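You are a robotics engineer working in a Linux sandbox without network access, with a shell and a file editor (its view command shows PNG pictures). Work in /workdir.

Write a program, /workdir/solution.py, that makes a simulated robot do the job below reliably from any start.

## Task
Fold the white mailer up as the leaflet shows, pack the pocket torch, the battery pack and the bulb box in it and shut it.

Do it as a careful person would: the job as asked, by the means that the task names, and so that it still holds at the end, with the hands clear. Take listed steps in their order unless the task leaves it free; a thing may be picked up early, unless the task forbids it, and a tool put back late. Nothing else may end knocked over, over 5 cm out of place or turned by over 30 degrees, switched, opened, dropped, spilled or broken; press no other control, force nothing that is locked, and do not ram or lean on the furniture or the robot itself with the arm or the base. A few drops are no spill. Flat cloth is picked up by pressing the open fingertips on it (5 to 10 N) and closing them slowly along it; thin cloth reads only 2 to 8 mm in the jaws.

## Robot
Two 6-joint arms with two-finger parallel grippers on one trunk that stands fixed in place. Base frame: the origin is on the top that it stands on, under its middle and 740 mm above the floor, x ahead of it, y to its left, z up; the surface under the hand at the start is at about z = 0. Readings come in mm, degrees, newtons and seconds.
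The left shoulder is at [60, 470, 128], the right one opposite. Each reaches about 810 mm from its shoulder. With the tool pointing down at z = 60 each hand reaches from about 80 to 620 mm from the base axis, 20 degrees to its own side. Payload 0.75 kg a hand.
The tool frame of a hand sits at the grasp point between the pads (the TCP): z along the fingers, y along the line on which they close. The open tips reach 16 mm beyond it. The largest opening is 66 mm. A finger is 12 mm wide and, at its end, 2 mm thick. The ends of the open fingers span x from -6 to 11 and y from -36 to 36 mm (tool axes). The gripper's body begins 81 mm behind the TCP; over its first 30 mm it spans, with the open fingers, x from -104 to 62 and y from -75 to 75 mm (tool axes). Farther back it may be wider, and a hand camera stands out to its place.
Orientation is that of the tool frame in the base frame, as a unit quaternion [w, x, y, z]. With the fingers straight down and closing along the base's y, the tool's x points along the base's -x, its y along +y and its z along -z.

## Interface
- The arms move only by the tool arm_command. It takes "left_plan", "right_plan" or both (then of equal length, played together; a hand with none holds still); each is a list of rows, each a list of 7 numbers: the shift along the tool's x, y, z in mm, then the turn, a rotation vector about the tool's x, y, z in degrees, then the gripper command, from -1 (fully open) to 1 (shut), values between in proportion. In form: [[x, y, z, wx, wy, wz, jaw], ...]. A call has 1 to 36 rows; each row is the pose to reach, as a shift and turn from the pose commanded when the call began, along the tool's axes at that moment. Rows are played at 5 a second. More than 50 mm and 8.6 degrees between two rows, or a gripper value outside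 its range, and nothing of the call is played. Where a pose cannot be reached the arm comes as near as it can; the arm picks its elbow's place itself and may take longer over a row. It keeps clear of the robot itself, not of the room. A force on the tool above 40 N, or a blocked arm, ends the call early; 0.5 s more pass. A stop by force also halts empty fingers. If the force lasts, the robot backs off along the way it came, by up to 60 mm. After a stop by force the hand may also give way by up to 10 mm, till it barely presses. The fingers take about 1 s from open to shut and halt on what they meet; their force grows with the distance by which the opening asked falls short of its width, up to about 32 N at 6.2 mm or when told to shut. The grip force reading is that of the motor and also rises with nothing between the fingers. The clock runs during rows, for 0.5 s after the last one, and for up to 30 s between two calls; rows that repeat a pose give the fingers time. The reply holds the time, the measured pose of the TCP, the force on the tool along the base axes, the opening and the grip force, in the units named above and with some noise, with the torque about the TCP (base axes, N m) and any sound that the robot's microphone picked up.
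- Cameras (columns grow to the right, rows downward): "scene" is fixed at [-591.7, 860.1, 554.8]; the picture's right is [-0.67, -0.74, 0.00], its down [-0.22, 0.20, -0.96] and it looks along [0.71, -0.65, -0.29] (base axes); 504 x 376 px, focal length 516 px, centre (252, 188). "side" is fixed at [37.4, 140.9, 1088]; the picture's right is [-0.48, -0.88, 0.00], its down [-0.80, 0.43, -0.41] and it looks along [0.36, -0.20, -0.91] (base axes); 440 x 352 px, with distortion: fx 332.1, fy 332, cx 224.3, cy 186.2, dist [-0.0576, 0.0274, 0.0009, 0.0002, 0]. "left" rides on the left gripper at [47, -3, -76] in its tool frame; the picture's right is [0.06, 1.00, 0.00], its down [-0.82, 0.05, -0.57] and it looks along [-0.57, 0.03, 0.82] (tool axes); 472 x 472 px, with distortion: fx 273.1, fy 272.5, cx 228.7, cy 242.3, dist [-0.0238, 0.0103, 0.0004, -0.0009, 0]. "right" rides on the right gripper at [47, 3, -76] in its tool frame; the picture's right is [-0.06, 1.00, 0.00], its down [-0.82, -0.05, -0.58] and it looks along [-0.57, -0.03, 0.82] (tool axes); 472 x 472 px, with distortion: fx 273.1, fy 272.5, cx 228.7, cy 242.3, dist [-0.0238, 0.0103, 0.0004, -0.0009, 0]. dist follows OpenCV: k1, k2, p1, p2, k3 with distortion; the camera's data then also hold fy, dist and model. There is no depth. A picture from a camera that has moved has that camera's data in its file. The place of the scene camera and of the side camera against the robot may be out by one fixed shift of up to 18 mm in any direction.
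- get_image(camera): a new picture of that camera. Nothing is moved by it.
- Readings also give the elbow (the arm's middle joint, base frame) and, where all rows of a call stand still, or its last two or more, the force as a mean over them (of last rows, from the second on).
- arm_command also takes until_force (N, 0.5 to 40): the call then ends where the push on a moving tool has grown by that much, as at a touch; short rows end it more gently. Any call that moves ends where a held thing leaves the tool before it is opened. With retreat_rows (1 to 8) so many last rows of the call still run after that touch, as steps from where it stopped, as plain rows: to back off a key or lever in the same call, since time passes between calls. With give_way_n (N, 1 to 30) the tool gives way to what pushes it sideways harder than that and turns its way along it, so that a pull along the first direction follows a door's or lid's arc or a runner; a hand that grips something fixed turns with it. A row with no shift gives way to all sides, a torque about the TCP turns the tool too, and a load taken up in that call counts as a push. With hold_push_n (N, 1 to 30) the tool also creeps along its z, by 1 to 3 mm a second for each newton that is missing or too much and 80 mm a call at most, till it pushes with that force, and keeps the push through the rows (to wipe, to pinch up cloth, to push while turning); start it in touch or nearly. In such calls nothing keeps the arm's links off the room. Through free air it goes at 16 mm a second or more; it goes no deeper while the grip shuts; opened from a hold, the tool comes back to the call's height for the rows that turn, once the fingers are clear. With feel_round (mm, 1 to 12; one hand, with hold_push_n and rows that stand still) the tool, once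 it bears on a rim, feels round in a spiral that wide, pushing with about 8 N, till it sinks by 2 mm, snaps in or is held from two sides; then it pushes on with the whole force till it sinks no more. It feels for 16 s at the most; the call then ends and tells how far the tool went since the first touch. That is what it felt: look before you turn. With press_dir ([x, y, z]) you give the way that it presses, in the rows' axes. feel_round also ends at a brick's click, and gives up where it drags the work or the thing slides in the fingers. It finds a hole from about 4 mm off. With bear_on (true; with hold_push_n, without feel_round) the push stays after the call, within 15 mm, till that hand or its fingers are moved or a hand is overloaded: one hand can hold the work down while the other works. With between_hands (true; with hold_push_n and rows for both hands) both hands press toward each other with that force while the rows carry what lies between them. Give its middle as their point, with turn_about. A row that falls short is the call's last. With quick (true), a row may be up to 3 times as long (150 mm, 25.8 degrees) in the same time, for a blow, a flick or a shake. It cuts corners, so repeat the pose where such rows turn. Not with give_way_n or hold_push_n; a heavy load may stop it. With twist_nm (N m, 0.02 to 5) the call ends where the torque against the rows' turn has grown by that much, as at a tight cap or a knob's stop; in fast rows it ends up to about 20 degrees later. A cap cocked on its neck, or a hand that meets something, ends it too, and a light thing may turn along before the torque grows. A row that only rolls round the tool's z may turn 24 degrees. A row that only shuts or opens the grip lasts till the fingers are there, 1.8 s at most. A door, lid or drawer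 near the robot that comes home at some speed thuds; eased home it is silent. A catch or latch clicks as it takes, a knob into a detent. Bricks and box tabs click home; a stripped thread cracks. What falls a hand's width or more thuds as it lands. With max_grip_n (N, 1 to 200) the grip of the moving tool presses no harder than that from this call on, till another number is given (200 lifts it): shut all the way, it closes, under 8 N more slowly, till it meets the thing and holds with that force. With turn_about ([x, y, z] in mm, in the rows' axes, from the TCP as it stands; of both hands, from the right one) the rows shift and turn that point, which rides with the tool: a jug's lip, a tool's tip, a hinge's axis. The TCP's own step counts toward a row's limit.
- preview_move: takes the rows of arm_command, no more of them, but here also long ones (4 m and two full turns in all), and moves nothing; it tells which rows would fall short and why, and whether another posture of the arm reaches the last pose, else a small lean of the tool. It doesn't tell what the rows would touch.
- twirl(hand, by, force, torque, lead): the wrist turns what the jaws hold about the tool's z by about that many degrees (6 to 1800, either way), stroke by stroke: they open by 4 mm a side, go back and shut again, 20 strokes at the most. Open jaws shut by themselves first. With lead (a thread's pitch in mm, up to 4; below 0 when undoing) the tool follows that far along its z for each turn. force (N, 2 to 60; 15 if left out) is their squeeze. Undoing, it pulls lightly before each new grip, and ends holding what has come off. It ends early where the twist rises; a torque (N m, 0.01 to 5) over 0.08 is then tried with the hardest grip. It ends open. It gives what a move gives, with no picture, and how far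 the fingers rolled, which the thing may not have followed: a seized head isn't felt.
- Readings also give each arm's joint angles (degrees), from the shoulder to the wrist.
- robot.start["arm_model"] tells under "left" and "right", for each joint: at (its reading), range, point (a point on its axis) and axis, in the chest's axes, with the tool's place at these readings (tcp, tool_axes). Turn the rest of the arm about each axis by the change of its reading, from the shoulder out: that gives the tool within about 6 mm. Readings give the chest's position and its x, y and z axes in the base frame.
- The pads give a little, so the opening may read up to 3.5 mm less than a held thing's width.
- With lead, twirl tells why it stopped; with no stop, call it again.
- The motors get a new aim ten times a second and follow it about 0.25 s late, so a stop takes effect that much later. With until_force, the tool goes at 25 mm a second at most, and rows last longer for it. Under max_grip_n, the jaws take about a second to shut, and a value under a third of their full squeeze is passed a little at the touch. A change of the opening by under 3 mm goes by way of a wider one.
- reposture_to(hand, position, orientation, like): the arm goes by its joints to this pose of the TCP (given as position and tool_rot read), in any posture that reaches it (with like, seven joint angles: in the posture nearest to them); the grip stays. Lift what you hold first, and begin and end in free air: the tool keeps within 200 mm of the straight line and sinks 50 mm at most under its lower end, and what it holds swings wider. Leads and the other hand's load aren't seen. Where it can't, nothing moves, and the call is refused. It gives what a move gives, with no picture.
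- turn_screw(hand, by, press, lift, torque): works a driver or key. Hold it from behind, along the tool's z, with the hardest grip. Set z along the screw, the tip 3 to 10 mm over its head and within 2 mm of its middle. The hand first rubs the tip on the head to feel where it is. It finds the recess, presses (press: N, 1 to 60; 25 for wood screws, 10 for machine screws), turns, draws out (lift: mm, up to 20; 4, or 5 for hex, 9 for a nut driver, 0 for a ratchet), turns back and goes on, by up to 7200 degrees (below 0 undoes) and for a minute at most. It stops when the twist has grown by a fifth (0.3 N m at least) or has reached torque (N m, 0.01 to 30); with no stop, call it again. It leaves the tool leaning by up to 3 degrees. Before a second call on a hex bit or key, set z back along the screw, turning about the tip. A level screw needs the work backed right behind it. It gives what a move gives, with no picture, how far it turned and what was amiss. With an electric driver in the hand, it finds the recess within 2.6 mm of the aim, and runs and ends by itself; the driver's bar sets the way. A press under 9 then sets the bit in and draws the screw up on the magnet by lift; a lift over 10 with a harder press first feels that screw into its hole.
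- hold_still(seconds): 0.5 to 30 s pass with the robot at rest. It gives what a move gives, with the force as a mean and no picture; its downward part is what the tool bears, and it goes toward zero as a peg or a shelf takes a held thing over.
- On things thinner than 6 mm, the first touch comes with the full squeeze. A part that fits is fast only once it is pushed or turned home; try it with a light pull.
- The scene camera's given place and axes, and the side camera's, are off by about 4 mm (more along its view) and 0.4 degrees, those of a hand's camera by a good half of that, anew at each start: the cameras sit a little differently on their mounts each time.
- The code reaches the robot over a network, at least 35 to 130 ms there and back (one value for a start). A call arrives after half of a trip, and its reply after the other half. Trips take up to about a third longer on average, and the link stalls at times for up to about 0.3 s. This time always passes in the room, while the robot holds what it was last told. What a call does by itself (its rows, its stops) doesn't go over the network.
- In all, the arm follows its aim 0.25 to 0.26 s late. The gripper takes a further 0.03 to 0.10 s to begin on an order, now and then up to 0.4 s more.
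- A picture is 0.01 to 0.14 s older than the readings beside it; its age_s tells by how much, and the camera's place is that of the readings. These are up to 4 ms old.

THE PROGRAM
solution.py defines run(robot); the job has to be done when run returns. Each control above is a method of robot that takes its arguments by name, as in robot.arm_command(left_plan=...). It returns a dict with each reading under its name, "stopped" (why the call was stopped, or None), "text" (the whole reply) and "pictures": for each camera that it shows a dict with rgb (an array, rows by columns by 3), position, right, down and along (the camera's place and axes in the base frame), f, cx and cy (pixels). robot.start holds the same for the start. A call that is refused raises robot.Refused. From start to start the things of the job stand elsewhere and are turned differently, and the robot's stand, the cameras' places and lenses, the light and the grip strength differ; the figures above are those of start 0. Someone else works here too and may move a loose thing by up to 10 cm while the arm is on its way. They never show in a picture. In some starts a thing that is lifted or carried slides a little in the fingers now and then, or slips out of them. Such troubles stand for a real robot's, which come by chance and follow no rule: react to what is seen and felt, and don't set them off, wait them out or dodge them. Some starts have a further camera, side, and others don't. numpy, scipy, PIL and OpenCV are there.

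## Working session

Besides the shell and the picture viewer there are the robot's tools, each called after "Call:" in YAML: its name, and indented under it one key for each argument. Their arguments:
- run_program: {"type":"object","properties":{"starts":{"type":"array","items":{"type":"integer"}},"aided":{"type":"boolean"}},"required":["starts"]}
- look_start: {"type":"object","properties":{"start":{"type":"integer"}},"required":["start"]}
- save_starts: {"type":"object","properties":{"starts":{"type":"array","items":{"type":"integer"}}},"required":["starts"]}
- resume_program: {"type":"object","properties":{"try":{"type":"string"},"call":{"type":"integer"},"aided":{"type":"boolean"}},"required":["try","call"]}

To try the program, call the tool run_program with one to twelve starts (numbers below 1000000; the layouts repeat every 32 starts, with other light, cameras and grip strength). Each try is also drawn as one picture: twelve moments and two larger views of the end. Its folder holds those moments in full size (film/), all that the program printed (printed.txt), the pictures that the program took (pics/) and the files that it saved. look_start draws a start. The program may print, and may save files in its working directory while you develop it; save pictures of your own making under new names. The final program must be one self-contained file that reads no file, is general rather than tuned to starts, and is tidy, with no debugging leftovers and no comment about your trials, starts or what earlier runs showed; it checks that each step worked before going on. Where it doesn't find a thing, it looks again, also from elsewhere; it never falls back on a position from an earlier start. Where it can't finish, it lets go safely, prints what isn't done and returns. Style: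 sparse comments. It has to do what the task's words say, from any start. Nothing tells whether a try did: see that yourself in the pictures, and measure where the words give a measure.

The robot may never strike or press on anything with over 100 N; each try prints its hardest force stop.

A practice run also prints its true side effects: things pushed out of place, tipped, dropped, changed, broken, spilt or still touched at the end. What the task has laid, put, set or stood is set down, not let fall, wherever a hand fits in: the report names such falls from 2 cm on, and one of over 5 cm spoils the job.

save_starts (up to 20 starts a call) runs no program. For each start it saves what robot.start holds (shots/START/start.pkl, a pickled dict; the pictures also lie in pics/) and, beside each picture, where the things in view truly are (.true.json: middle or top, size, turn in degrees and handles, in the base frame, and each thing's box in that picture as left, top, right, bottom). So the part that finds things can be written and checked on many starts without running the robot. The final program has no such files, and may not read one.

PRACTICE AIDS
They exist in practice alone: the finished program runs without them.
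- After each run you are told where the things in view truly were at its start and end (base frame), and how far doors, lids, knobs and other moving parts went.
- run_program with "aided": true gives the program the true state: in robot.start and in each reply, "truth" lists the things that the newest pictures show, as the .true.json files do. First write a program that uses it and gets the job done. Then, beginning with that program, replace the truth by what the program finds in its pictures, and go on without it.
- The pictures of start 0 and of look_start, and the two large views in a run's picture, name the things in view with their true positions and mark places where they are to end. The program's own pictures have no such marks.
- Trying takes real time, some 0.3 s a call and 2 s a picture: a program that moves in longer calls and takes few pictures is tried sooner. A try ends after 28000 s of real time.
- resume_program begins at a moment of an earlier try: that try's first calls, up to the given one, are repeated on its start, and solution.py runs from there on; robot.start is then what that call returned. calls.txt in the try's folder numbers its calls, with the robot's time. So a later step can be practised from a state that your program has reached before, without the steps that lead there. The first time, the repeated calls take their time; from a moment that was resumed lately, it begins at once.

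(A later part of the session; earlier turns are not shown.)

```bash
cd /workdir; cat src/f_hands.py; cat dev/ah.py; cat dev/tsh.py; cat mk.sh rs.sh
```

```text
# ---------------------------------------------------------------- holding and moving things

BLANK = KDTree(GRID_AT[:, :2])
RIM_SPOTS = [(0, 245), (190, 0), (-190, 0), *itertools.product((105, -105), (-80, 170))]


def on_flap(name, angles, radius, along, behind=3):
    """A point behind a flap's outer face, in the mailer's frame and clear of the table."""
    a = angles.get(name, 0)
    p = apply(crease(name, angles), [radius * cos(a) + behind * sin(a), along, radius * sin(a) - behind * cos(a)])
    return np.r_[p[:2], max(p[2], 4.5)]


class Hands(Eyes):
    def __init__(self, robot):
        super().__init__(robot)
        self.hands, self.inside = {1: self.left, -1: self.right}, set()

    def hold(self, arm, work, spots, changes, opening=66, force=18):
        """Presses the mailer down with both fingertips, out of the way of the other hand's work.

        A spot is (x, y, the way the hand points over the mailer)."""
        mate = self.other(arm)
        around = np.concatenate([self.card(*changes)] + [mate.spheres(q, 'all') for q in work])
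        options = [tool(aim(azimuth, tilt, roll), [x, y, CARD + 5 * sin(tilt) - 1])
                   for (x, y, azimuth), tilt, roll in itertools.product(spots, (10, 20, 30, 40), (0, 180))]
        k, path = self.choose(arm, [[self.M @ raised(T, 25), self.M @ T] for T in options], around, 'roots')
        self.note(f'work hold {np.array(spots[k // 8])} {k % 8 // 2 * 10 + 10} {k % 2 * 180} cost {self.cost:.0f}')
        self.go(arm, path[0], opening)
        self.settle(arm)
        self.look(arm)
        self.lean_on(arm, self.M @ options[k], force)

    def lift_off(self, arm):
        arm.press = 0
        self.move(arm, raised(arm.goal, 25))

    def work(self, arm, plan, variants, opening, moving=(), holder=None, fingers=None, costs=None):
        """Brings the hand to the start of the best variant of a plan, looks, and plans anew from there.

        A holder (spots, changes of the creases) has the other hand press the mailer down first."""
        mate = self.other(arm)
        other = mate.spheres(mate.q, 'all')
        if holder:
            x, y, azimuth = holder[0][0]
            T = self.M @ pose(aim(azimuth, 25), (x, y, 0))
            other = np.array([[*apply(T, -EZ * d), d * .55] for d in (25, 60, 115)])
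        around = np.r_[self.card(but=moving), other]
        k, path = self.choose(arm, [plan(v) for v in variants], around, fingers, costs=costs)
        self.note(f'work {np.array(variants[k])} cost {self.cost:.0f}')
        self.go(arm, path[0], opening)
        if holder:
            self.hold(mate, path, *holder)
        self.settle(arm)
        self.look(arm)
        return plan(variants[k])

    def across(self, name, bent, radius, along, lean, finger, inward=0):
        """Tool pose with a flap between the fingers, leaning along its crease."""
        angles = {**self.angles, **bent}
        P = self.M @ crease(name, angles) @ pose(rot(-EY * angles.get(name, 0)))
        return P @ tool(axes([-cos(lean), -sin(lean), 0], finger * EZ), [radius, along, inward])

    def seize(self, side, wall, goal=None):
        """Holds the mailer by the front or side wall at one end, slides it to any goal, and frees the other hand."""
        def plan(variant):
            T = self.across(name, {name: 90}, 43, along, *variant, inward)
            way = [T] + [blend(self.M, goal, t) @ inv(self.M) @ T for t in np.linspace(.1, 1, 10) if goal is not None]
            return [back(T, 55), *way, back(way[-1], 60)]

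        arm = self.hands[side]
        name, along, leans, inward = (('front', 25 * side, (30 * side, 18 * side), 0) if wall == 'front' else
                                      ('outer' + MARK[side], -18 * side, (-30 * side, -15 * side, -42 * side), 3.3))
        self.release(self.other(arm))
        if arm.holds == name and goal is None:
            return
        self.release(arm)
        self.park(self.other(arm))
        self.survey(arm)
        variants, card = list(itertools.product(leans, (1, -1))), self.card(wary=.04)
        room = [min(distance(carry(T, BODY), card) for T in plan(v)[:2]) for v in variants]
        costs = 2 * np.maximum(0, 20 - np.array(room)) + [6 * (lean == 18 * side) for lean, _ in variants]
        poses = self.work(arm, plan, variants, 30, PANELS, costs=costs)
        self.move(arm, *poses[:2], mm=10)
        self.grip(arm, 0, max_grip_n=22)
        arm.holds = name
        self.note(f'seized {arm.width}')
        need(abs(arm.width - 2.3 - 2 * inward) < 1.8 + inward / 2, f'the {arm.name} hand has missed the wall')
        if goal is not None:
            self.move(arm, *poses[2:-1], rest=2)
            self.M = goal
            self.note('carried#')

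    def release(self, arm):
        if arm.holds in PANELS:
            arm.holds, arm.press = None, 0
            self.grip(arm, 26, max_grip_n=200)
            self.move(arm, back(arm.goal, 58), mm=20)

    def way_to(self, goal):
        """Places that take the flat blank to the goal: a shift, a turn about its middle and another shift."""
        low = self.fixtures[self.fixtures[:, 2] <= 20]
        things = np.concatenate([low] + [item_spheres(*item) for item in self.items.items()])
        weight = np.where(np.arange(len(things)) < len(low), 1, .06)
        start, end = (np.r_[apply(M, CENTRE)[:2], yaw_of(M)] for M in (self.M, goal))

        def cost(way):
            knots = np.concatenate([np.linspace(a, b, 1 + int(norm((b - a) / (30, 30, 8))), endpoint=False)
                                    for a, b in zip(way, way[1:])])
            local = np.array([apply(inv(planar(*knot)), things[:, :3]) for knot in knots]) + CENTRE
            crowding = weight * np.maximum(0, 22 + things[:, 3] - BLANK.query(local[..., :2])[0])
            return crowding.max(1).sum() + len(knots) + 6 * np.any(way[1] != start), knots

        short, hubs = wrap(end[2] - start[2]), grid(range(215, 336, 20), range(-200, -59, 20)).reshape(-1, 3)[:, :2]
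        hubs = [*hubs] + [start[:2]] * int(norm(hubs - start[:2], axis=1).min() < 25 or abs(short) < 4)
        turns = [short] + [short - 360 * np.sign(short)] * int(abs(short) > 110)
        way = min((np.array([start, [*hub, start[2]], [*hub, start[2] + turn], [*end[:2], start[2] + turn]])
                   for hub in hubs for turn in turns), key=lambda way: cost(way)[0])
        return np.diff(way, axis=0), [planar(*knot) @ pose(None, -CENTRE) for knot in cost(way)[1]]

    def slide(self, step):
        """Shifts the flat blank under the right fingertips, or turns it about the left ones; the step is x, y, yaw."""
        def moved(t):
            return pose(None, np.r_[step[:2] * t, 0]) @ self.M @ about(CENTRE, EZ * step[2] * t)

        def plan(k):
            spot, tilt, roll = variants[k]
            spot = np.r_[spot, CARD - 1 + 4 * abs(sin(tilt))]
            points = [apply(moved(t), spot) for t in np.linspace(0, 1, 11)]
            ways = np.array([self.bearing(self.right, point) for point in points])
            rolls = roll + ways - ways[5] - step[2] * np.linspace(-.5, .5, 11)
            poses = [tool(aim(way, tilt, roll), point) for way, roll, point in zip(ways, rolls, points)]
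            return [raised(poses[0], 25), *poses, raised(poses[-1], 25)]

        spots, holder = [CENTRE[:2]], None
        if step[2]:
            toward = self.bearing(self.left, self.M[:3, 3]) - yaw_of(self.M)
            spots = sorted(RIM_SPOTS, key=lambda spot: max(apply(moved(t), [*spot, 0])[1] for t in (0, 1)))[:3]
            holder = [(*CENTRE[:2], toward + more) for more in (0, 30, -30)], [], 0, 3
        variants = list(itertools.product(spots, (0, 15, 30, -20), (0, 90, -90)))
        costs = [4 * (k // 12) + 3 * (variant[1] < 0) for k, variant in enumerate(variants)]
        poses = self.work(self.right, plan, range(len(variants)), 0, holder=holder, costs=costs)
        self.move(self.right, poses[0], raised(poses[1], 1), mm=6)
        self.bear(self.right, 10)
        self.right.press, self.right.drag = 12, .8
        push = np.interp(min(norm((T[:3, 3] - self.right.root)[:2]) for T in poses), (200, 380), (8, 14))
        self.play(self.right, self.right.line([poses[1]] * 3 + poses[2:-1], self.right.want, 6, 3),
                  hold_push_n=float(push), press_dir=(-poses[1][2, :3]).tolist())
        self.M = moved(1)
        self.note('slid')
        for arm in self.arms[0 if holder else 1:]:
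            self.lift_off(arm)

    def holder(self, name):
        return next((arm for arm in self.arms if arm.holds == name), None)

    def pick(self, name, turn=None):
        """Picks an item up, unless it is in a hand already, and gives that hand.

        A turn of 0 grips it across and one of 90 lengthwise; without a turn, any grip and a steeper lean will do."""
        def plan(turn, lean):
            low = 3.5 + max(0, abs(lean) - 24) / 8 - height / 2
            T = self.items[name] @ tool(aim(turn, 0) @ rot(EY * lean), [0, 0, low])
            return [back(T, 55), T]

        length, width, height = ITEMS[name][0]
        ready = turn is not None
        turns = (turn, turn + 180) if ready else range(0, 360, 90 if length < 60 else 180)
        grips = list(itertools.product(turns, (0, 12, 24) if ready else (0, 12, 24, 36, 46, -24, -36, -46)))
        costs = [abs(lean) * (1 if ready else .4) + turn % 180 / 20 for turn, lean in grips]
        for _ in range(7):
            if self.holder(name):
                return self.holder(name)
            arm = self.nearer(self.seek(name)[:3, 3])
            mate = self.other(arm)
            self.park(mate)
            around = np.r_[self.card(), mate.spheres(mate.q, 'all')]
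            k, path = self.choose(arm, [plan(*grip) for grip in grips], around, 'roots', 90, costs)
            turn, arm.lean = grips[k]
            self.note(f'work grip {turn} {arm.lean} cost {self.cost:.0f}')
            self.go(arm, path[0], 66)
            self.settle(arm)
            if not self.spot(name, [self.picture(arm)]):
                continue
            self.note(f'item {name}')
            poses = min(plan(turn, arm.lean), plan(turn + 180, arm.lean), key=lambda p: gap(p[0], arm.goal)[1])
            if not alike(poses[0], arm.goal, 14, 14):
                continue
            span = length if turn % 180 else width
            opening = min(66, span + 24)
            self.move(arm, poses[0], back(poses[1], 20 + abs(arm.lean) / 3), openings=[66, opening])
            self.settle(arm)
            self.move(arm, poses[1], mm=5, rest=1)
            self.grip(arm, 0, max_grip_n=22)
            self.note(f'gripped {arm.width}')
            if -5 < arm.width - span < 4:
                arm.holds, arm.grasp, arm.ready = name, inv(self.items.pop(name)) @ poses[1], ready
                arm.load = item_spheres(name, inv(arm.grasp))
            else:
                self.grip(arm, opening, max_grip_n=200)
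            self.move(arm, raised(back(poses[1], 35), 10))
        raise Trouble(f'the {name} cannot be picked up')

    def set_down(self, arm, T, retreat):
        need(arm.width > 12, f'the {arm.holds} has slipped out')
        self.move(arm, back(T, 12), mm=10)
        self.settle(arm, 2)
        self.move(arm, T, mm=3, rest=2)
        self.note(f'down {arm.width}')
        arm.holds, arm.load = None, arm.load[:0]
        self.grip(arm, min(66, arm.width + 8), max_grip_n=200)
        self.move(arm, back(T, 15), mm=5)
        self.move(arm, back(T, retreat), mm=15)

    def put_aside(self, name, keep_off):
        """Takes an item that is in a hand, within the spheres or close by a shoulder to the nearest bare spot."""
        keep_off = np.r_[keep_off, [[*arm.root[:2], 0, 165] for arm in self.arms]]
        if not self.holder(name) and distance(item_spheres(name, self.seek(name)), keep_off) > 0:
            return
        arm, (length, _, height) = self.pick(name), ITEMS[name][0]
        cells = grid(TABLE_X, TABLE_Y)[::3, ::3][self.free[::3, ::3] > length / 2 + 20]
        around = np.concatenate([keep_off] + [item_spheres(*item) + [0, 0, 0, 25] for item in self.items.items()])
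        cells = cells[(cdist(cells, around[:, :3]) - around[:, 3]).min(1) > length / 2 + 16]
        cells = cells[np.argsort(norm(cells - arm.goal[:3, 3], axis=1))[:40]]
        need(len(cells), f'there is no room for the {name}')
        places = [raised(planar(*cell[:2], self.bearing(arm, cell) + turn), height / 2)
                  for cell in cells for turn in range(0, 360, 90)]
        k, path = self.choose(arm, [[raised(P @ arm.grasp, dz) for dz in (45, 1)] for P in places],
                              costs=np.arange(len(places)) / 40)
        self.go(arm, path[0])
        self.settle(arm)
        self.set_down(arm, raised(places[k] @ arm.grasp, 1), 55)
        self.items[name] = places[k]
        self.note(f'item {name}')

    def footprint(self):
        return np.c_[apply(self.M, folded(self.angles, GRID_PANEL, GRID_AT) * [1, 1, 0]), np.full(len(GRID_AT), 15)]

    def recover(self):
        """Lets go of the mailer and takes both hands off it; an item stays in the hand."""
        self.doubts = [{'back': a, 'lid': 0} for a in (45, 70, 90, 110)]
        for arm in self.arms:
            if arm.holds in PANELS or arm.width < 12:
                arm.holds, arm.load = None, arm.load[:0]
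            arm.press = 0
            for way in (back(arm.at, 55), raised(arm.at, 55), back(arm.at, 25)):
                try:
                    if not arm.holds:
                        self.grip(arm, min(66, arm.width + 16), max_grip_n=200)
                    if arm.at[2, 3] < 240:
                        self.move(arm, way)
                    break
                except (Trouble, self.robot.Refused):
                    continue
from vw import *
import sys
plan={5:26,6:28,7:40,8:50,9:58,10:64,11:69}
for run in sorted(sum((glob.glob('/workdir/runs/'+g+'*') for g in sys.argv[1:]),[])):
    try: L=pickle.load(open(run+'/log.pkl','rb'))
    except: continue
    K=[k for k,e in enumerate(L) if e['tag']=='propped']
    if not K or run[14:17]=='086': continue
    rows=[]; p0=None
    for a,b in zip(L[K[0]:],L[K[0]+1:]):
        if b['tag'].startswith('shut ') and b['tag']!=a['tag'] and b['tag'][5].isdigit() and len(rows)<7:
            i=int(b['tag'].split()[1])
            if i==1: p0=a['arms']['left']['T']
            if i not in plan: continue
            start=a['ang']['lid']+a['ang']['back']-90
            ang={'back':90,'lid':max(plan[i],min(start,48)),'tuck':126}; H=crease('tuck',ang); pt=on_flap('tuck',ang,33,0); tilt=124+5*(plan[i]>50)
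            w=(apply(inv(H),pt)[2]+2.5)/sin(tilt); T=tool(H[:3,:3]@aim(180,tilt,-90),pt,-w,1)
            I=inv(a['M']); sh=I[:3,:3]@(a['arms']['left']['T']-p0)[:3,3]
            d=apply(I@a['arms']['right']['T'],[4,0,16])-apply(T,[4,0,16])-sh
            along=-H[:3,0]
            rows.append(f"{d@along:+3.0f}/{d@H[:3,2]:+3.0f}:{a['ta']['tuck']:.0f}:{a['ta']['lid']+a['ta'].get('back',90)-90:.0f}")
    print(run[14:17],run[23:].ljust(3),*rows,'end',L[-1]['ta']['lid'])
from vw import *
import sys
for run in sorted(sum((glob.glob('/workdir/runs/'+g+'*') for g in sys.argv[1:]),[])):
    try: L=pickle.load(open(run+'/log.pkl','rb'))
    except: continue
    K=[k for k,e in enumerate(L) if e['tag']=='propped']
    if not K: continue
    rows=[]
    for a,b in zip(L[K[0]:],L[K[0]+1:]):
        if b['tag'].startswith('shut ') and b['tag']!=a['tag'] and b['tag'][5].isdigit() and len(rows)<13: rows.append(f"{a['ta']['lid']:.0f}/{a['ta']['tuck']:.0f}")
    t=L[K[0]]['ta']
    print(run[14:17],run[23:],f"w{t['wing+']:.0f},{t['wing-']:.0f}",*rows[3:12],'end',L[-1]['ta']['lid'],'fresh' if 'lid' in tangles(L[-1]['r']) or any('lid' in tangles(e['r']) for e in L[-5:]) else 'old')
#!/bin/bash
cat > /workdir/solution.py <<EOF
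import sys; sys.path.insert(0,'/workdir/dev'); sys.dont_write_bytecode=True
from $1 import run
EOF
#!/bin/bash
# rs.sh run call [last step]
echo "{\"run\":\"$1\",\"call\":$2,\"last\":${3:-99}}" > /workdir/dev/res.json; /workdir/mk.sh res
```

```bash
cd /workdir; cat src/d_arm.py
```

```text
# ---------------------------------------------------------------- arms

JOINTS = [0, 1, 3, 4, 5, 6]
UPPER_ARM, FOREARM, HAND = np.array([59.55, 0, 300]), 300, 199.7
JOINT_DRAG = np.array([.33, .57, .42, .18, .1, .3])      # degrees that a joint trails its command
JOINT_GIVE = np.array([.55, .152, .147, .9, .45, 0])       # degrees a N m
BODY = np.array([[0, -48, -103, 27], [0, 0, -108, 30], [0, 48, -103, 27], [-42, 0, -110, 26], [-78, 0, -108, 27],
                 [48, 0, -82, 15], [0, 0, -155, 35], [0, 0, -200, 40]], float)
WALL = -600
FINGER = np.array([[4, 1, 11, 6], [3, 3, -2, 11], [1, 6, -22, 18], [0, 8, -52, 26]], float)


class Arm:
    """Joint angles are as read; adding offset to them gives the true posture."""

    def __init__(self, start, name):
        model = start['arm_model'][name]
        self.name, self.limits = name, np.array(model['range'])[JOINTS]
        self.root, self.sense = model['point'][1] + np.round(start['chest position']), np.sign(model['axis'][0][2])
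        self.offset, self.bias, self.way = np.zeros((3, 6))
        self.mount = self.given_mount = inv(read_pose(start, name)) @ camera_pose(start['pictures'][name])
        self.tints = View(start['pictures'][name], np.eye(4)).tint + np.array([-.07, .07])
        self.read(start)
        self.want, self.sent, self.opening, self.press, self.drag = self.q, None, 66, 0, 0
        self.holds, self.load, self.lean, self.grasp, self.ready = None, np.zeros((0, 4)), 0, None, False

    def links(self, q):
        A = rot(EZ * self.sense * q[0])
        B, C = A @ rot(EY * q[1]), A @ rot(EY * (q[1] + q[2]))
        D = C @ rot(EZ * self.sense * q[3])
        R = D @ rot(EY * q[4]) @ rot(EZ * self.sense * q[5])
        elbow = self.root + B @ UPPER_ARM
        wrist = elbow + C[:, 2] * FOREARM
        turn_axes = [self.sense * EZ, A[:, 1], A[:, 1], self.sense * C[:, 2], D[:, 1], self.sense * R[:, 2]]
        return pose(R, wrist + R[:, 2] * HAND), elbow, wrist, turn_axes

    def true_pose(self, q):
        return self.links(q + self.offset)[0]

    def postures(self, T):
        """Both wrist postures for a pose; the arm is straight where it falls short."""
        w = T[:3, 3] - T[:3, 2] * HAND - self.root
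        d, u, lean = norm(w), norm(UPPER_ARM), deg(np.arctan2(UPPER_ARM[0], UPPER_ARM[2]))
        turn = deg(np.arctan2(w[1], w[0]))
        bend = deg(np.arccos(np.clip((d * d - u * u - FOREARM ** 2) / (2 * u * FOREARM), -1, 1)))
        lift = deg(np.arccos(w[2] / d) - np.arctan2(FOREARM * sin(bend), u + FOREARM * cos(bend))) - lean
        W = (rot(EZ * turn) @ rot(EY * (lift + bend + lean))).T @ T[:3, :3]
        a, b, c = deg([np.arctan2(W[1, 2], W[0, 2]), np.arccos(np.clip(W[2, 2], -1, 1)), np.arctan2(W[2, 1], -W[2, 0])])
        s = self.sense
        return [np.array([s * turn, lift, bend + lean, wrap(s * a + k), b * cos(k), wrap(s * c + k)]) for k in (0, 180)]

    def as_read(self, T, near):
        return min(self.postures(T), key=lambda q: np.abs(q - near)[3:].sum())

    def heel(self, q):
        """The bend of the upper arm, which swings backward when the hand comes near."""
        way = np.array([sin(q[1]) * cos(q[0]), self.sense * sin(q[1]) * sin(q[0]), cos(q[1])])
        return self.root + UPPER_ARM[2] * way

    def room(self, q):
        return min(*(q - self.limits[:, 0]), *(self.limits[:, 1] - q), q[2] - 28, self.heel(q)[1] - WALL - 62)

    def solve(self, T, near):
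        q = self.as_read(T, near + self.offset) - self.offset
        if self.room(q) < 2:
            raise Trouble(f'the {self.name} hand cannot reach {np.round(T[:3, 3])}')
        return q

    def line(self, poses, q, mm, degrees):
        path, A = [q], self.true_pose(q)
        for B in poses:
            n = int(np.ceil(max(1, *np.divide(gap(A, B), (mm, degrees)))))
            for i in range(n):
                path.append(self.solve(blend(A, B, (i + 1) / n), path[-1]))
            A = B

    def read(self, reply):
        self.q = self.as_read(read_pose(reply, self.name), np.array(reply[self.name + '_joint angles'])[JOINTS])
        self.force = np.array(reply.get(self.name + '_mean force', reply[self.name + '_ft_force']))
        self.width = reply[self.name + '_width']

    @property
    def at(self):
        return self.true_pose(self.q)

    @property
    def goal(self):
        return self.true_pose(self.want)

    def command(self, q):
        """The pose to send so that the soft joints come to rest at q, pressing down and dragging as told."""
        T, elbow, wrist, turn_axes = self.links(q)
        step = (T - self.links(self.want)[0])[:2, 3]
        self.way, self.want = np.clip(self.way + (q - self.want) * 10, -1, 1), q
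        pivots = [self.root, self.root, elbow, elbow, wrist, wrist]
        forces = [(1, .3 * self.root + .7 * elbow, 7.85 * EZ), (2, elbow + (wrist - elbow) / 3, 3.14 * EZ),
                  (3, wrist + (elbow - wrist) / 6, 4.02 * EZ), (4, apply(T, [0, 0, -147]), 1.18 * EZ),
                  (5, apply(T, [-10, 0, -95]), 6.87 * EZ),
                  (5, apply(T, [4, 0, 16]), np.r_[self.drag * step / (norm(step) + .1), -1] * self.press)]
        load = [sum(np.cross(at - pivots[i], f / 1000) @ turn_axes[i] for k, at, f in forces if k >= i)
                for i in range(6)]
        return self.links(q + JOINT_GIVE * load + self.bias + JOINT_DRAG * self.way)[0]

    def spheres(self, q, fingers=None):
        """The hand and the forearm as spheres, with 'all' of the fingers, their 'roots' or none of them."""
        T, elbow, wrist, _ = self.links(q + self.offset)
        finger = FINGER[{'all': 0, 'roots': 2, None: 4}[fingers]:] + [0, self.opening / 2, 0, 0]
        hand = np.r_[BODY, finger, finger * [1, -1, 1, 1], self.load[:None if fingers == 'all' else 0]]
        arm = [[*(wrist + (elbow - wrist) * t), 32 + 24 * t] for t in np.linspace(.2, 1, 5)] + [[*self.heel(q), 48]]
        return np.r_[carry(T, hand), arm]


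class Rig:
    """Moves both arms and keeps them clear of each other and of what stands about."""

    def __init__(self, robot):
        self.robot = robot
        self.arms = self.left, self.right = [Arm(robot.start, name) for name in ('left', 'right')]
        self.M, self.angles, self.doubts, self.clicks, self.failures = np.eye(4), {}, [], 0, 0
        self.dice = np.random.default_rng(0)
        mast = [[0, 0, z, 48 if z < 100 else 35] for z in range(20, 700, 40)]
        shoulders = [[*arm.root[:2], z, r] for arm in self.arms for z, r in ((0, 95), (90, 65), (135, 90))]
        self.fixtures = np.array(mast + shoulders, float)

    def other(self, arm):
        return self.right if arm is self.left else self.left

    def bent(self, name):
        return self.angles.get(name, 0)

    def call(self, name, **args):
        reply = getattr(self.robot, name)(**args)
        if 'left_position' in reply:
            for arm in self.arms:
                arm.read(reply)
        self.clicks += ''.join(re.findall('heard:.*', reply.get('text', ''))).count('click')
        return reply

    def card(self, *changes, but=(), wary=0):
        """Spheres on the raised parts of the mailer, as it is and with each change of its creases."""
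        keep = np.array([name not in but for name in PANELS])[GRID_PANEL]
        P = np.concatenate([folded({**self.angles, **change}, GRID_PANEL[keep], GRID_AT[keep])
                            for change in ({}, *changes, *self.doubts)])
        P = np.unique(np.round(P[P[:, 2] > 8] / 6), axis=0) * 6
        return np.c_[apply(self.M, P), 3 + wary * P[:, 2]]

    def clearance(self, arm, path, around, fingers):
        around, out = np.r_[self.fixtures, around], []
        for q in path:
            S = arm.spheres(q, fingers)
            low = (S[:, 2] - S[:, 3])[:None if fingers == 'all' else len(BODY)]
            out.append(min(distance(S, around), low.min() - 14, (S[:, 1] - S[:, 3]).min() - WALL))
        return np.array(out)

    def choose(self, arm, options, around=None, fingers=None, limit=60, costs=None):
        """Of the options (lists of poses), the number of the easiest one and its path in the joints."""
        mate, ranked = self.other(arm), []
        around = mate.spheres(mate.q, 'all') if around is None else around
        for k, poses in enumerate(options):
            for q in arm.postures(poses[0]):
                try:
                    path = arm.line(poses, q - arm.offset, 25, 8)
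                except Trouble:
                    continue
                cost = (np.abs(path[0] - arm.want).sum() / 60 + max(0, np.abs(np.diff(path, axis=0)).max() - 14)
                        + max(0, 10 - min(map(arm.room, path))) + max(0, 14 - np.abs(path[:, 4]).min()))
                cost += (0 if costs is None else costs[k]) + self.dice.uniform(-3, 3) * self.failures
                ranked.append((cost, k, path))
        best = (limit, None, None)
        for cost, k, path in sorted(ranked, key=lambda r: r[0]):
            if cost < best[0]:
                cost += 1.5 * max(0, 20 - self.clearance(arm, path, around, fingers).min())
                best = min(best, (cost, k, path), key=lambda r: r[0])
        if best[1] is None:
            raise Trouble(f'the {arm.name} hand has no way to work at {np.round(options[0][-1][:3, 3])}')
        self.cost = best[0]
        return best[1:]

    def route(self, arm, q, legs):
        """Postures to pass on the way to q, each leg straight in the joints; legs keeps their shortfalls of room."""
        def lifted(near):
            found = [[]]
            for dz, back in itertools.product((50, 110, 180), (0, 80, -80)):
                T = raised(arm.true_pose(near), dz)
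                T[:2, 3] += back * unit(arm.root[:2] - T[:2, 3])
                try:
                    found.append([arm.solve(T, near)])
                except Trouble:
                    pass
            inward = np.eye(6)[0] * -np.sign(arm.root[1]) * arm.sense
            return found + [[near + inward * turn] for turn in (25, 50) if near[0] * inward[0] < 20]

        def shortfall(a, b):
            key = a.tobytes() + b.tobytes()
            if key not in legs:
                t = np.linspace(0, 1, int(np.abs(b - a).max() / 6) + 8)
                clear = self.clearance(arm, a + (b - a) * t[:, None], around, 'all')
                allowed = np.minimum(20, np.minimum(max(clear[0] - 3, -30) + 200 * t * (clear[0] < 20),
                                                    max(clear[-1] - 3, -30) + 200 * (1 - t) * (clear[-1] < 20)))
                legs[key] = max(0, (allowed - clear).max())
            return legs[key]

        def total(way):
            return sum(map(shortfall, way, way[1:]))

        def detour(way):
            """The way with a posture beside its worst leg, put between that leg's ends or in place of them."""
            i = np.argmax([*map(shortfall, way, way[1:])])
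            via = way[i] + (way[i + 1] - way[i]) * self.dice.random() + self.dice.normal(0, 14, 6)
            head, tail = np.clip(i + self.dice.integers(2, size=2) + [0, 1], 1, len(way) - 1)
            return [*way[:head], via, *way[tail:]] if arm.room(via) > 6 and arm.true_pose(via)[2, 3] > 120 else way

        mate = self.other(arm)
        best, around = [arm.want, q], np.r_[self.card(wary=.06), mate.spheres(mate.q, 'all')]
        for a, b in sorted(itertools.product(lifted(arm.want), lifted(q)), key=lambda ab: len(ab[0] + ab[1])):
            if total(best) > 0:
                best = min(best, [arm.want, *a, *b, q], key=total)
        for _ in range(300):
            if total(best) > 10:
                best = min(best, detour(best), key=lambda way: total(way) + 3 * len(way))
        return best[1:]

    def jump(self, arm, q):
        """Goes to a posture by the joints, and tells whether the robot found a way."""
        before, T = (arm.want, arm.way), arm.command(q)
        x, y, z, w = Rotation.from_matrix(T[:3, :3]).as_quat().tolist()
        try:
            reply = self.call('reposture_to', hand=arm.name, position=T[:3, 3].tolist(), orientation=[w, x, y, z],
                              like=np.insert(q, 2, 0).tolist())
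        except self.robot.Refused as refusal:
            self.note(f'REFUSED {refusal} {before[0]} {q}')
            arm.want, arm.way = before
            return False
        if self.let_slip(arm, reply):
            return self.jump(arm, q)
        arm.sent = T
        self.check(reply)
        return True

    def travel(self, arm, q):
        """Goes to a posture in jumps so short that the robot takes them straight in the joints."""
        count = int(np.abs(q - arm.want)[:5].max() / 120) + 1
        return all(self.jump(arm, step) for step in np.linspace(arm.want, q, count + 1)[1:])

    def let_slip(self, arm, reply):
        """Whether the call ended only because a flap that was being pushed slid out of the fingers."""
        return not arm.holds and 'left the tool' in (reply['stopped'] or '')

    def anchor(self, arm):
        """Makes the commanded pose known again, as rows count from it."""
        if arm.sent is None and not self.jump(arm, arm.q):
            arm.sent = arm.links(arm.q)[0]

    def check(self, reply):
        if reply['stopped'] or 'out of reach' in reply['text'] or 'short by' in reply['text']:
            for arm in self.arms:
                arm.want, arm.sent, arm.press = arm.q, None, 0
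            raise Trouble(reply['stopped'] or 'a move fell short')

    def go(self, arm, q, opening=None):
        """Takes the hand through free air to a posture."""
        if opening is not None and opening < arm.opening:
            self.grip(arm, opening)
        legs = {}
        for _ in range(6):
            refused = next((step for step in self.route(arm, q, legs) if not self.travel(arm, step)), None)
            if refused is None:
                break
            legs[arm.want.tobytes() + refused.tobytes()] = 999
        need(refused is None, f'the {arm.name} hand finds no way')
        if opening is not None and opening > arm.opening:
            self.grip(arm, opening)

    def play(self, arm, path, openings=None, **extras):
        """Takes the arm through the postures, with an opening for each."""
        self.anchor(arm)
        aims = [(arm.command(q), w) for q, w in zip(path, openings or [arm.opening] * len(path))]
        arm.opening = aims[-1][1]
        while aims:
            rows = [(arm.sent, None)]
            for B, opening in aims:
                A = rows[-1][0]
                n = int(np.ceil(max(1, *np.divide(gap(A, B), (49, 8.4)))))
                rows += [(blend(A, B, (i + 1) / n), opening) for i in range(n)]
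            batch, aims = rows[1:37], rows[37:]
            steps = [(inv(arm.sent) @ T, opening) for T, opening in batch]
            plan = [np.r_[D[:3, 3], rotvec(D[:3, :3]), 1 - w / 33].tolist() for D, w in steps]
            arm.sent = batch[-1][0]
            reply = self.call('arm_command', **{arm.name + '_plan': plan}, **extras)
            if self.let_slip(arm, reply):
                row = re.search(r'row (\d+)', reply['stopped'])
                aims, arm.sent = rows[max(2, int(row[1])):] if row else aims, None
                self.anchor(arm)
            else:
                self.check(reply)
        arm.want = path[-1]

    def move(self, arm, *poses, openings=None, mm=12, degrees=4, rest=0, **extras):
        path, widths = [arm.want], [arm.opening]
        for T, width in zip(poses, openings or widths * len(poses)):
            leg = list(arm.line([T], path[-1], mm, degrees)[1:])
            path, widths = path + leg, widths + list(np.linspace(widths[-1], width, len(leg) + 1)[1:])
        self.play(arm, path[1:] + path[-1:] * rest, widths[1:] + widths[-1:] * rest, **extras)

    def follow(self, arm, poses, **extras):
        """Takes the hand through the poses, one pose a row."""
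        self.play(arm, arm.line(poses, arm.want, 999, 999)[1:], **extras)

    def grip(self, arm, opening, **extras):
        self.play(arm, [arm.want], [opening], **extras)

    def bear(self, arm, force):
        arm.press, arm.drag = force, 0
        self.play(arm, [arm.want])

    def lean_on(self, arm, T, force):
        """Feels for the surface near the pose and presses on it; gives how much higher it lies."""
        for dz in (2.5, 1.2, 0, -1.5):
            self.move(arm, raised(T, dz), mm=6)
            if arm.force[2] > 10:
                break
        higher = min(3, (arm.at - T)[2, 3])
        arm.want = arm.solve(raised(T, higher), arm.want)
        self.bear(arm, force)
        return higher

    def settle(self, arm, tolerance=1.0):
        for _ in range(2):
            if gap(arm.at, arm.goal)[0] < tolerance:
                break
            error = arm.want - arm.q
            big = np.abs(error) > .06
            arm.bias += error * big * np.where(error * arm.way > 0, 1, .5)
            arm.way = np.where(big, np.sign(error), arm.way)
            self.play(arm, [arm.want] * 2)

    def insist(self, arm, T, most=20):
        """Pushes on till the hand is at the pose in spite of what resists it."""
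        more = np.zeros(3)
        for _ in range(2):
            more += (T - arm.at)[:3, 3]
            self.move(arm, pose(None, more * min(1, most / norm(more))) @ T, mm=4, rest=1)

    def picture(self, arm):
        cam = self.call('get_image', camera=arm.name)['pictures'][arm.name]
        q = arm.as_read(camera_pose(cam) @ inv(arm.given_mount), arm.q)
        return View(cam, arm.true_pose(q) @ arm.mount, q, arm.tints, carry(inv(arm.mount), arm.load))
```

```bash
cd /workdir; cat src/e_look.py; cat src/b_model.py
```

```text
# ---------------------------------------------------------------- finding things

CENTRE = np.array([0, 54, 0])
TABLE_X, TABLE_Y, CELL = np.arange(0, 701, 5), np.arange(-560, 341, 5), 5
LID_FLAPS = ['tuck', 'wing+', 'wing-']
WIDE = (40, 30, 20, 14, 8, 5, 3)
LOOKOUTS = [(380, -370), (420, -130), (330, 140), (230, -420), (520, -380), (200, 150), (480, 130), (250, -150)]


def item_spheres(name, place):
    length, width, _ = ITEMS[name][0]
    return np.c_[apply(place, np.outer(np.linspace(-.5, .5, 4), EX) * (length - width * .6)), np.full(4, width * .62)]


class Eyes(Rig):
    """Keeps track of the mailer, the items and the free part of the table."""

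    def __init__(self, robot):
        super().__init__(robot)
        self.items, self.free = {}, np.zeros((len(TABLE_X), len(TABLE_Y)))

    def note(self, what):
        pass

    def nearer(self, point):
        return self.left if point[1] > -30 else self.right

    def bearing(self, arm, point):
        return deg(np.arctan2(*(point - arm.root)[1::-1]))

    def stand(self, arm, poses, costs=None):
        mate = self.other(arm)
        around = np.r_[self.card(wary=.1), mate.spheres(mate.q, 'all')]
        _, path = self.choose(arm, [[T, T] for T in poses], around, 'all', 40, costs)
        self.go(arm, path[0], None if arm.holds else 66)

    def park(self, arm):
        side = np.sign(arm.root[1])
        if side * arm.goal[1, 3] < 350 or arm.goal[2, 3] < 150:
            self.stand(arm, [tool(aim(-20 * side, 0, roll), [340, 380 * side, 170]) for roll in (0, 90, -90)])

    def gazes(self, arm, point, distance, turn, tilt):
        """Hand poses with the camera on a line to the point."""
        C = back(pose(aim(self.bearing(arm, point) + turn, tilt), point), distance)
        return [C @ pose(rot(EZ * spin)) @ inv(arm.mount) for spin in range(0, 360, 45)]

    def overlook(self, x, y):
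        point = np.array([x, y, 0])
        arm = self.nearer(point)
        if not self.other(arm).holds:
            self.park(self.other(arm))
        tilts = (10, 22) if norm(point - arm.root) > 230 else (-30, -20)
        self.stand(arm, [T for tilt in tilts for T in self.gazes(arm, point, 400, 0, tilt)], np.repeat([0, 3], 8))
        return self.picture(arm)

    def find_mailer(self):
        scene = self.call('get_image', camera='scene')['pictures']['scene']
        turns = range(0, 360, 5)
        score, self.M = View(scene, camera_pose(scene)).locate(self.angles, planar(300, -100, 0), 350, turns)
        for x, y in [np.clip(apply(self.M, CENTRE)[:2], (200, -330), (420, 200))] + LOOKOUTS[:3]:
            score, M = self.overlook(x, y).locate(self.angles, planar(x, y, 0), 250, turns)
            self.note(f'view found {score:.2f}')
            if score > .45:
                self.M = M
                return
        raise Trouble('the mailer is not in sight')

    def calibration_shots(self, arm):
        target, shots = apply(self.M, CENTRE), []
        toward = arm.root - target
        target += unit(toward * [1, 1, 0]) * np.interp(norm(toward), (320, 420, 520, 650), (-100, 0, 0, 130))
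        self.park(self.other(arm))
        for tilt, roll, reach in ((12, 0, 260), (15, 70, 220), (25, 140, 230), (25, -140, 230), (15, -70, 220)):
            turns = [aim(self.bearing(arm, target), tilt + more, roll) for more in (0, 12, -20, -35)]
            poses = [pose(R, target - R @ apply(arm.mount, EZ * (reach + far))) for R in turns for far in (0, 30)]
            try:
                self.stand(arm, poses)
            except Trouble:
                continue
            view = self.picture(arm)
            fit = max((Fit(view, M, {}, slide=(.01,) * 3, camera=(30, 6), reaches=WIDE + (3,))
                       for M in (self.M, view.locate({}, self.M, 130, range(-24, 25, 6))[1])), key=lambda f: f.score)
            self.note(f'view {fit.matched} {fit.share:.2f}')
            if fit.matched > 90 and fit.share > .6:
                covariance = 4 * fit.covariance[3:, 3:] + np.diag(np.repeat([.4, .1], 3) ** 2)
                shots.append((arm, view, fit.camera, np.linalg.inv(np.linalg.cholesky(covariance))))
        need(len(shots) > 2, f'the {arm.name} camera does not make out the blank')
        return shots

    def calibrate(self):
        """Learns the joints' and cameras' errors from pictures of the flat blank."""
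        shots = self.calibration_shots(self.right) + self.calibration_shots(self.left)
        shifts = [camera_shift([s[1] for s in shots if s[0] is arm], arm.given_mount) for arm in self.arms]
        spread = np.r_[np.tile([1, .6, .6, 2, 1.2, 3, .5, .5, .5, .25, .25, .25], 2), 30, 30, 8]

        def adopt(x):
            v = x * spread
            for arm, shift, own in zip(self.arms, shifts, v[:24].reshape(2, 12)):
                arm.offset, arm.mount = own[:6], pose(None, shift + own[6:9]) @ arm.given_mount @ pose(rot(own[9:]))
            return self.M @ planar(*v[24:])

        def errors(x):
            M = adopt(x)
            return np.concatenate([W @ delta(C, inv(M) @ arm.true_pose(view.posture) @ arm.mount)
                                   for arm, view, C, W in shots] + [x])

        best = least_squares(errors, np.zeros(len(spread)), loss='soft_l1', f_scale=2, max_nfev=20)
        agreed = best.cost < 7 * len(shots)
        self.M = adopt(best.x * agreed)
        self.note(f'cal {best.cost:.0f} {len(shots)} {self.left.offset} {self.right.offset}')
        need(agreed, 'the pictures of the blank do not agree')

    def chart(self, views):
        """Notes how far each spot of the table is from anything on it, and where the leaflet stands."""
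        cells, corner = grid(TABLE_X, TABLE_Y), (TABLE_X[0], TABLE_Y[0])
        blank = cv2.dilate(views[0].shadow(self.M, {}, corner, self.free.shape, CELL), np.ones((7, 7))) > 0
        bare = np.any([v.under((np.abs(v.green) < .09) * (v.robot == 0), cells) for v in views], 0)
        white = np.any([v.under(v.white, cells) > .3 for v in views], 0) & ~bare & ~blank
        self.free = CELL * cv2.distanceTransform(np.pad(bare | blank, 1).astype(np.uint8), cv2.DIST_L2, 5)[1:-1, 1:-1]
        white &= (cells[..., 0] > 380) & (np.abs(cells[..., 1] + 150) < 390)
        white = cv2.morphologyEx(cv2.morphologyEx(white.astype(np.uint8), cv2.MORPH_CLOSE, np.ones((3, 3))),
                                 cv2.MORPH_OPEN, np.ones((11, 11)))
        patch = cv2.connectedComponents(white)[1]
        white = patch == 1 + np.bincount(patch.ravel(), minlength=2)[1:].argmax()
        foot = [(TABLE_X[column.argmax()], y) for column, y in zip(white.T[::5], TABLE_Y[::5]) if column.any()]
        self.fixtures = np.r_[self.fixtures, np.reshape([(x + 20 + .4 * z, y, z, 20) for x, y in foot
                                                         for z in range(0, 270, 33)], (-1, 4))]
        self.note(f'view leaflet {np.array(foot[::3]).tolist()}')

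    def spot(self, name, views, limit=.3):
        """Notes where the views show an item, or forgets its place."""
        near = self.items.pop(name, self.M)
        found = [(misfit + gap(near, P)[0] / 1000, P) for view in views for misfit, P in view.find(name)
                 if misfit < limit and P[1, 3] < TABLE_Y[-1]]
        if found:
            self.items[name] = min(found, key=lambda f: f[0])[1]
        return bool(found)

    def search(self, name):
        places = sorted(LOOKOUTS, key=lambda xy: (xy[1] > 0) != (name == TORCH))
        return name in self.items or any(self.spot(name, [self.overlook(*xy)]) for xy in places)

    def seek(self, name):
        need(self.search(name), f'the {name} is not in sight')
        return self.items[name]

    def take_stock(self):
        self.find_mailer()
        self.calibrate()
        views = [self.overlook(*xy) for xy in LOOKOUTS[2::-1]]
        self.chart(views)
        for name in ITEMS:
            self.spot(name, views)
            self.note(f'item {name}')

    def adopt(self, fit, names=()):
        if fit.good:
            self.M, self.angles, self.doubts = fit.M, fit.angles, []
        self.note(f'look {fit.matched} {fit.share:.2f} {fit.bare:.2f} {fit.stray:.2f} ' + ' '.join(f'{n}~{fit.angles[n]:.0f}' for n in names))
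        return fit.good

    def slack(self):
        """The creases that give a little, with their spread in degrees."""
        free = {'back': 2, 'lid': 2} if self.bent('back') > 45 else {}
        return {**free, 'front': 2} if self.bent('front') > 45 > self.bent('rim-') else free

    def look(self, arm):
        """Corrects the mailer's place from where the hand stands; a large shift has to fit clearly better."""
        view, free = self.picture(arm), {**self.slack(), **{name: 4 for name in LID_FLAPS if self.bent('back') > 45}}
        near = Fit(view, self.M, self.angles, free, (3, 3, 1))
        far = Fit(view, self.M, self.angles, free, reaches=(24, 16, 10, 6, 4, 3))
        fit = far if far.score > 1.3 * near.score + 3 else near
        self.adopt(fit)
        need(not fit.wrong, 'the mailer is not where it was')

    def weigh(self, view, places, guesses, slide, reaches):
        """The best fit from any of the places (pose, creases), trying each guess at each named crease in turn."""
        free = {**self.slack(), **dict.fromkeys(guesses, 8)}
        fits = [Fit(view, M, angles, free, slide, reaches=reaches) for M, angles in places]
        fit = max(fits + [Fit(view, self.M, self.angles, free)], key=lambda f: f.score)
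        for name, values in guesses.items():
            others = [Fit(view, fit.M, {**fit.angles, name: a}, free, reaches=(24, 14, 8, 5, 3)) for a in values]
            fit = max([fit] + others, key=lambda f: f.score + 4 * (f is fit))
        return fit

    def viewpoint(self, arm, panels, distance, tilts):
        """Takes the hand to where its camera sees most of the mailer and of the named panels."""
        weight = 1 + 5 * np.isin(EDGE_PANEL, [list(PANELS).index(name) for name in panels])
        high = 'lid' in panels and self.bent('lid') < 72
        middle = CENTRE if self.bent('back') < 45 else (0, 25, 125) if high else (0, 0, 25)
        point, poses, seen = apply(self.M, middle), [], []
        for turn, tilt in itertools.product(range(-90, 91, 30), tilts):
            poses += self.gazes(arm, point, distance, turn, tilt)
            C = inv(self.M) @ poses[-1] @ arm.mount
            i, kind, *_ = in_sight(C[:3, 3], self.angles)
            P = apply(inv(C), folded(self.angles, EDGE_PANEL[i], EDGE_AT[i]))
            seen += [weight[i][(kind != FACE) & (norm(P[:, :2], axis=1) < .6 * P[:, 2])].sum()] * 8
        self.stand(arm, poses, 25 * (1 - np.array(seen) / max(seen)))

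    def survey(self, arm, guesses=None, tilts=(12, 27, 42)):
        """Finds the mailer anew, and the angles of the creases that there are guesses for."""
        guesses = guesses or {}
        shapes = [self.angles] + [{**self.angles, name: a} for name in ('back', 'lid') for a in guesses.get(name, ())]
        for distance, span, turn in ((260, 130, 36), (340, 160, 60), (410, 220, 180), *[(0, 300, 180)] * 2):
            if distance:
                self.viewpoint(arm, guesses, distance + 50 * bool(self.doubts), tilts)
            view = self.picture(arm) if distance else self.overlook(*LOOKOUTS[self.dice.integers(3)])
            places = [(view.locate(angles, self.M, span, range(-turn, turn + 1, 6))[1], angles) for angles in shapes]
            fit = self.weigh(view, [(self.M, self.angles)] + places, guesses, (20, 20, 8), WIDE)
            if self.adopt(fit, guesses):
                return fit
        raise Trouble('the mailer is not made out')
# ---------------------------------------------------------------- the mailer
# Its frame: origin under the middle of the floor, y toward the lid; '+' and '-' are the ends along x.

CARD = 3.0


def mirrored(points):
    return [(-x, y) for x, y in points[::-1]]


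def arc(x, y, r, a0, a1, n):
    return [(x + r * cos(a), y + r * sin(a)) for a in np.linspace(a0, a1, n)]


def make_panels():
    """name: (parent, a point of the crease, the way out across it, outline)"""
    corner = [(72, 217.2), *arc(50, 252, 22, 0, 90, 5)]
    panels = {
        'floor': (None, (0, 0), (1, 0), [(-88.3, -52.5), (88.3, -52.5), (88.3, 52.5), (-88.3, 52.5)]),
        'front': ('floor', (0, -52.5), (0, -1),
                  [(-85, -115), *arc(0, -115, 11, 180, 0, 7), (85, -115), (85, -52.5), (-85, -52.5)]),
        'back': ('floor', (0, 52.5), (0, 1), [(-85, 52.5), (85, 52.5), (85, 115.5), (-85, 115.5)]),
        'lid': ('back', (0, 115.5), (0, 1), [(-77, 115.5), (77, 115.5), (77, 217.2), (-77, 217.2)]),
        'tuck': ('lid', (0, 217.2), (0, 1), corner + mirrored(corner))}
    ear = [(85, 56.3), (130, 56.3), (133, 59.5), (133, 97.3), (109, 111), (85, 113.2)]
    wing = [(77, 118.4), (86, 119.5), (97, 124.4), (109, 133.8), (120, 145.8), (130.8, 161), (130.8, 191), (77, 210.5)]
    ends = {
        'back ear': ('back', (85, 52.5), ear),
        'front ear': ('front', (85, -52.5), [(x, -y) for x, y in ear[::-1]]),
        'wing': ('lid', (77, 115.5), wing),
        'outer': ('floor', (88.3, 0), [(88.3, -53.2), (151.2, -53.2), (151.2, 53.2), (88.3, 53.2)]),
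        'rim': ('outer', (151.2, 0), [(151.2, -49), (158.3, -49), (158.3, 49), (151.2, 49)]),
        'inner': ('rim', (158.3, 0), [(158.3, -49), (219, -46.3), (219, 46.3), (158.3, 49)])}
    for s, mark in ((1, '+'), (-1, '-')):
        for name, (parent, (x, y), outline) in ends.items():
            parent += mark if parent in ends else ''
            panels[name + mark] = (parent, (s * x, y), (s, 0), outline if s > 0 else mirrored(outline))
    return {name: (parent, pose(axes(EZ, np.cross(EZ, [*way, 0])), (*point, CARD / 2)), np.array(outline, float))
            for name, (parent, point, way, outline) in panels.items()}


PANELS = make_panels()
SLOTS = [np.array([(-2.3, -11.5), (-2.3, 11.5), (2.3, 11.5), (2.3, -11.5)]) + (x, y)
         for x in (-81.7, 81.7) for y in (-27.6, 27.6)]
MARK = {1: '+', -1: '-'}


def panel_poses(angles):
    poses = {}
    for name, (parent, H, _) in PANELS.items():
        poses[name] = poses[parent] @ about(H[:3, 3], -angles.get(name, 0) * H[:3, 1]) if parent else np.eye(4)
    return poses


def crease(name, angles):
    """Frame on a crease: x runs on from the parent panel, y along the crease, z out of the parent's inner face."""
    parent, H, _ = PANELS[name]
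    return panel_poses(angles)[parent] @ H


def inside(outline, xy):
    a, b = outline, np.roll(outline, -1, 0)
    x, y = xy[:, :1], xy[:, 1:2]
    with np.errstate(all='ignore'):
        cross = a[:, 0] + (y - a[:, 1]) * (b[:, 0] - a[:, 0]) / (b[:, 1] - a[:, 1])
        return (((a[:, 1] > y) != (b[:, 1] > y)) & (x < cross)).sum(1) % 2 == 1


def panel_edges():
    """Points along the panels' edges: panel number, place, outward normal and whether the edge is cut."""
    rows = []
    for k, (name, (_, _, outline)) in enumerate(PANELS.items()):
        for ring in [outline] + (SLOTS if name == 'floor' else []):
            for a, b in zip(ring, np.roll(ring, -1, 0)):
                t, n = unit(b - a), max(1, int(norm(b - a) / 4))
                rows += [(k, *(a + (b - a) * (i + .5) / n), CARD / 2, t[1], -t[0], 0) for i in range(n)]
    rows = np.array(rows)
    probe = rows[:, 1:3] + rows[:, 4:6] / 2
    cut = ~np.any([inside(p[2], probe) for p in PANELS.values()], 0) | np.any([inside(s, probe) for s in SLOTS], 0)
    keep = cut | (np.arange(len(cut)) % 2 == 0)
    return rows[keep, 0].astype(int), rows[keep, 1:4], rows[keep, 4:], cut[keep]


def surface_grid():
    grid = np.mgrid[-216:217:12, -112:275:12].reshape(2, -1).T.astype(float)
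    rows = np.array([(k, x, y, CARD / 2) for k, p in enumerate(PANELS.values()) for x, y in grid[inside(p[2], grid)]])
    return np.r_[rows[:, 0].astype(int), EDGE_PANEL[::2]], np.r_[rows[:, 1:], EDGE_AT[::2]]


EDGE_PANEL, EDGE_AT, EDGE_OUT, EDGE_CUT = panel_edges()
GRID_PANEL, GRID_AT = surface_grid()
FACES = len(GRID_AT) - len(EDGE_AT[::2])


def folded(angles, panel, points, w=1):
    T = np.array(list(panel_poses(angles).values()))[panel]
    return np.einsum('nij,nj->ni', T[:, :3, :3], points) + w * T[:, :3, 3]


def hidden(angles, eye, points, panel):
    """Which points lie behind another panel as seen from the eye."""
    out = np.zeros(len(points), bool)
    for k, (name, T) in enumerate(panel_poses(angles).items()):
        e, p = apply(inv(T), eye) - EZ * CARD / 2, apply(inv(T), points) - EZ * CARD / 2
        with np.errstate(all='ignore'):
            t = e[2] / (e[2] - p[:, 2])
        near = (panel != k) & (t > 0) & ((1 - t) * norm(p - e, axis=1) > .5)
        out[near] |= inside(PANELS[name][2], (e + (p[near] - e) * t[near, None])[:, :2])
    return out
```

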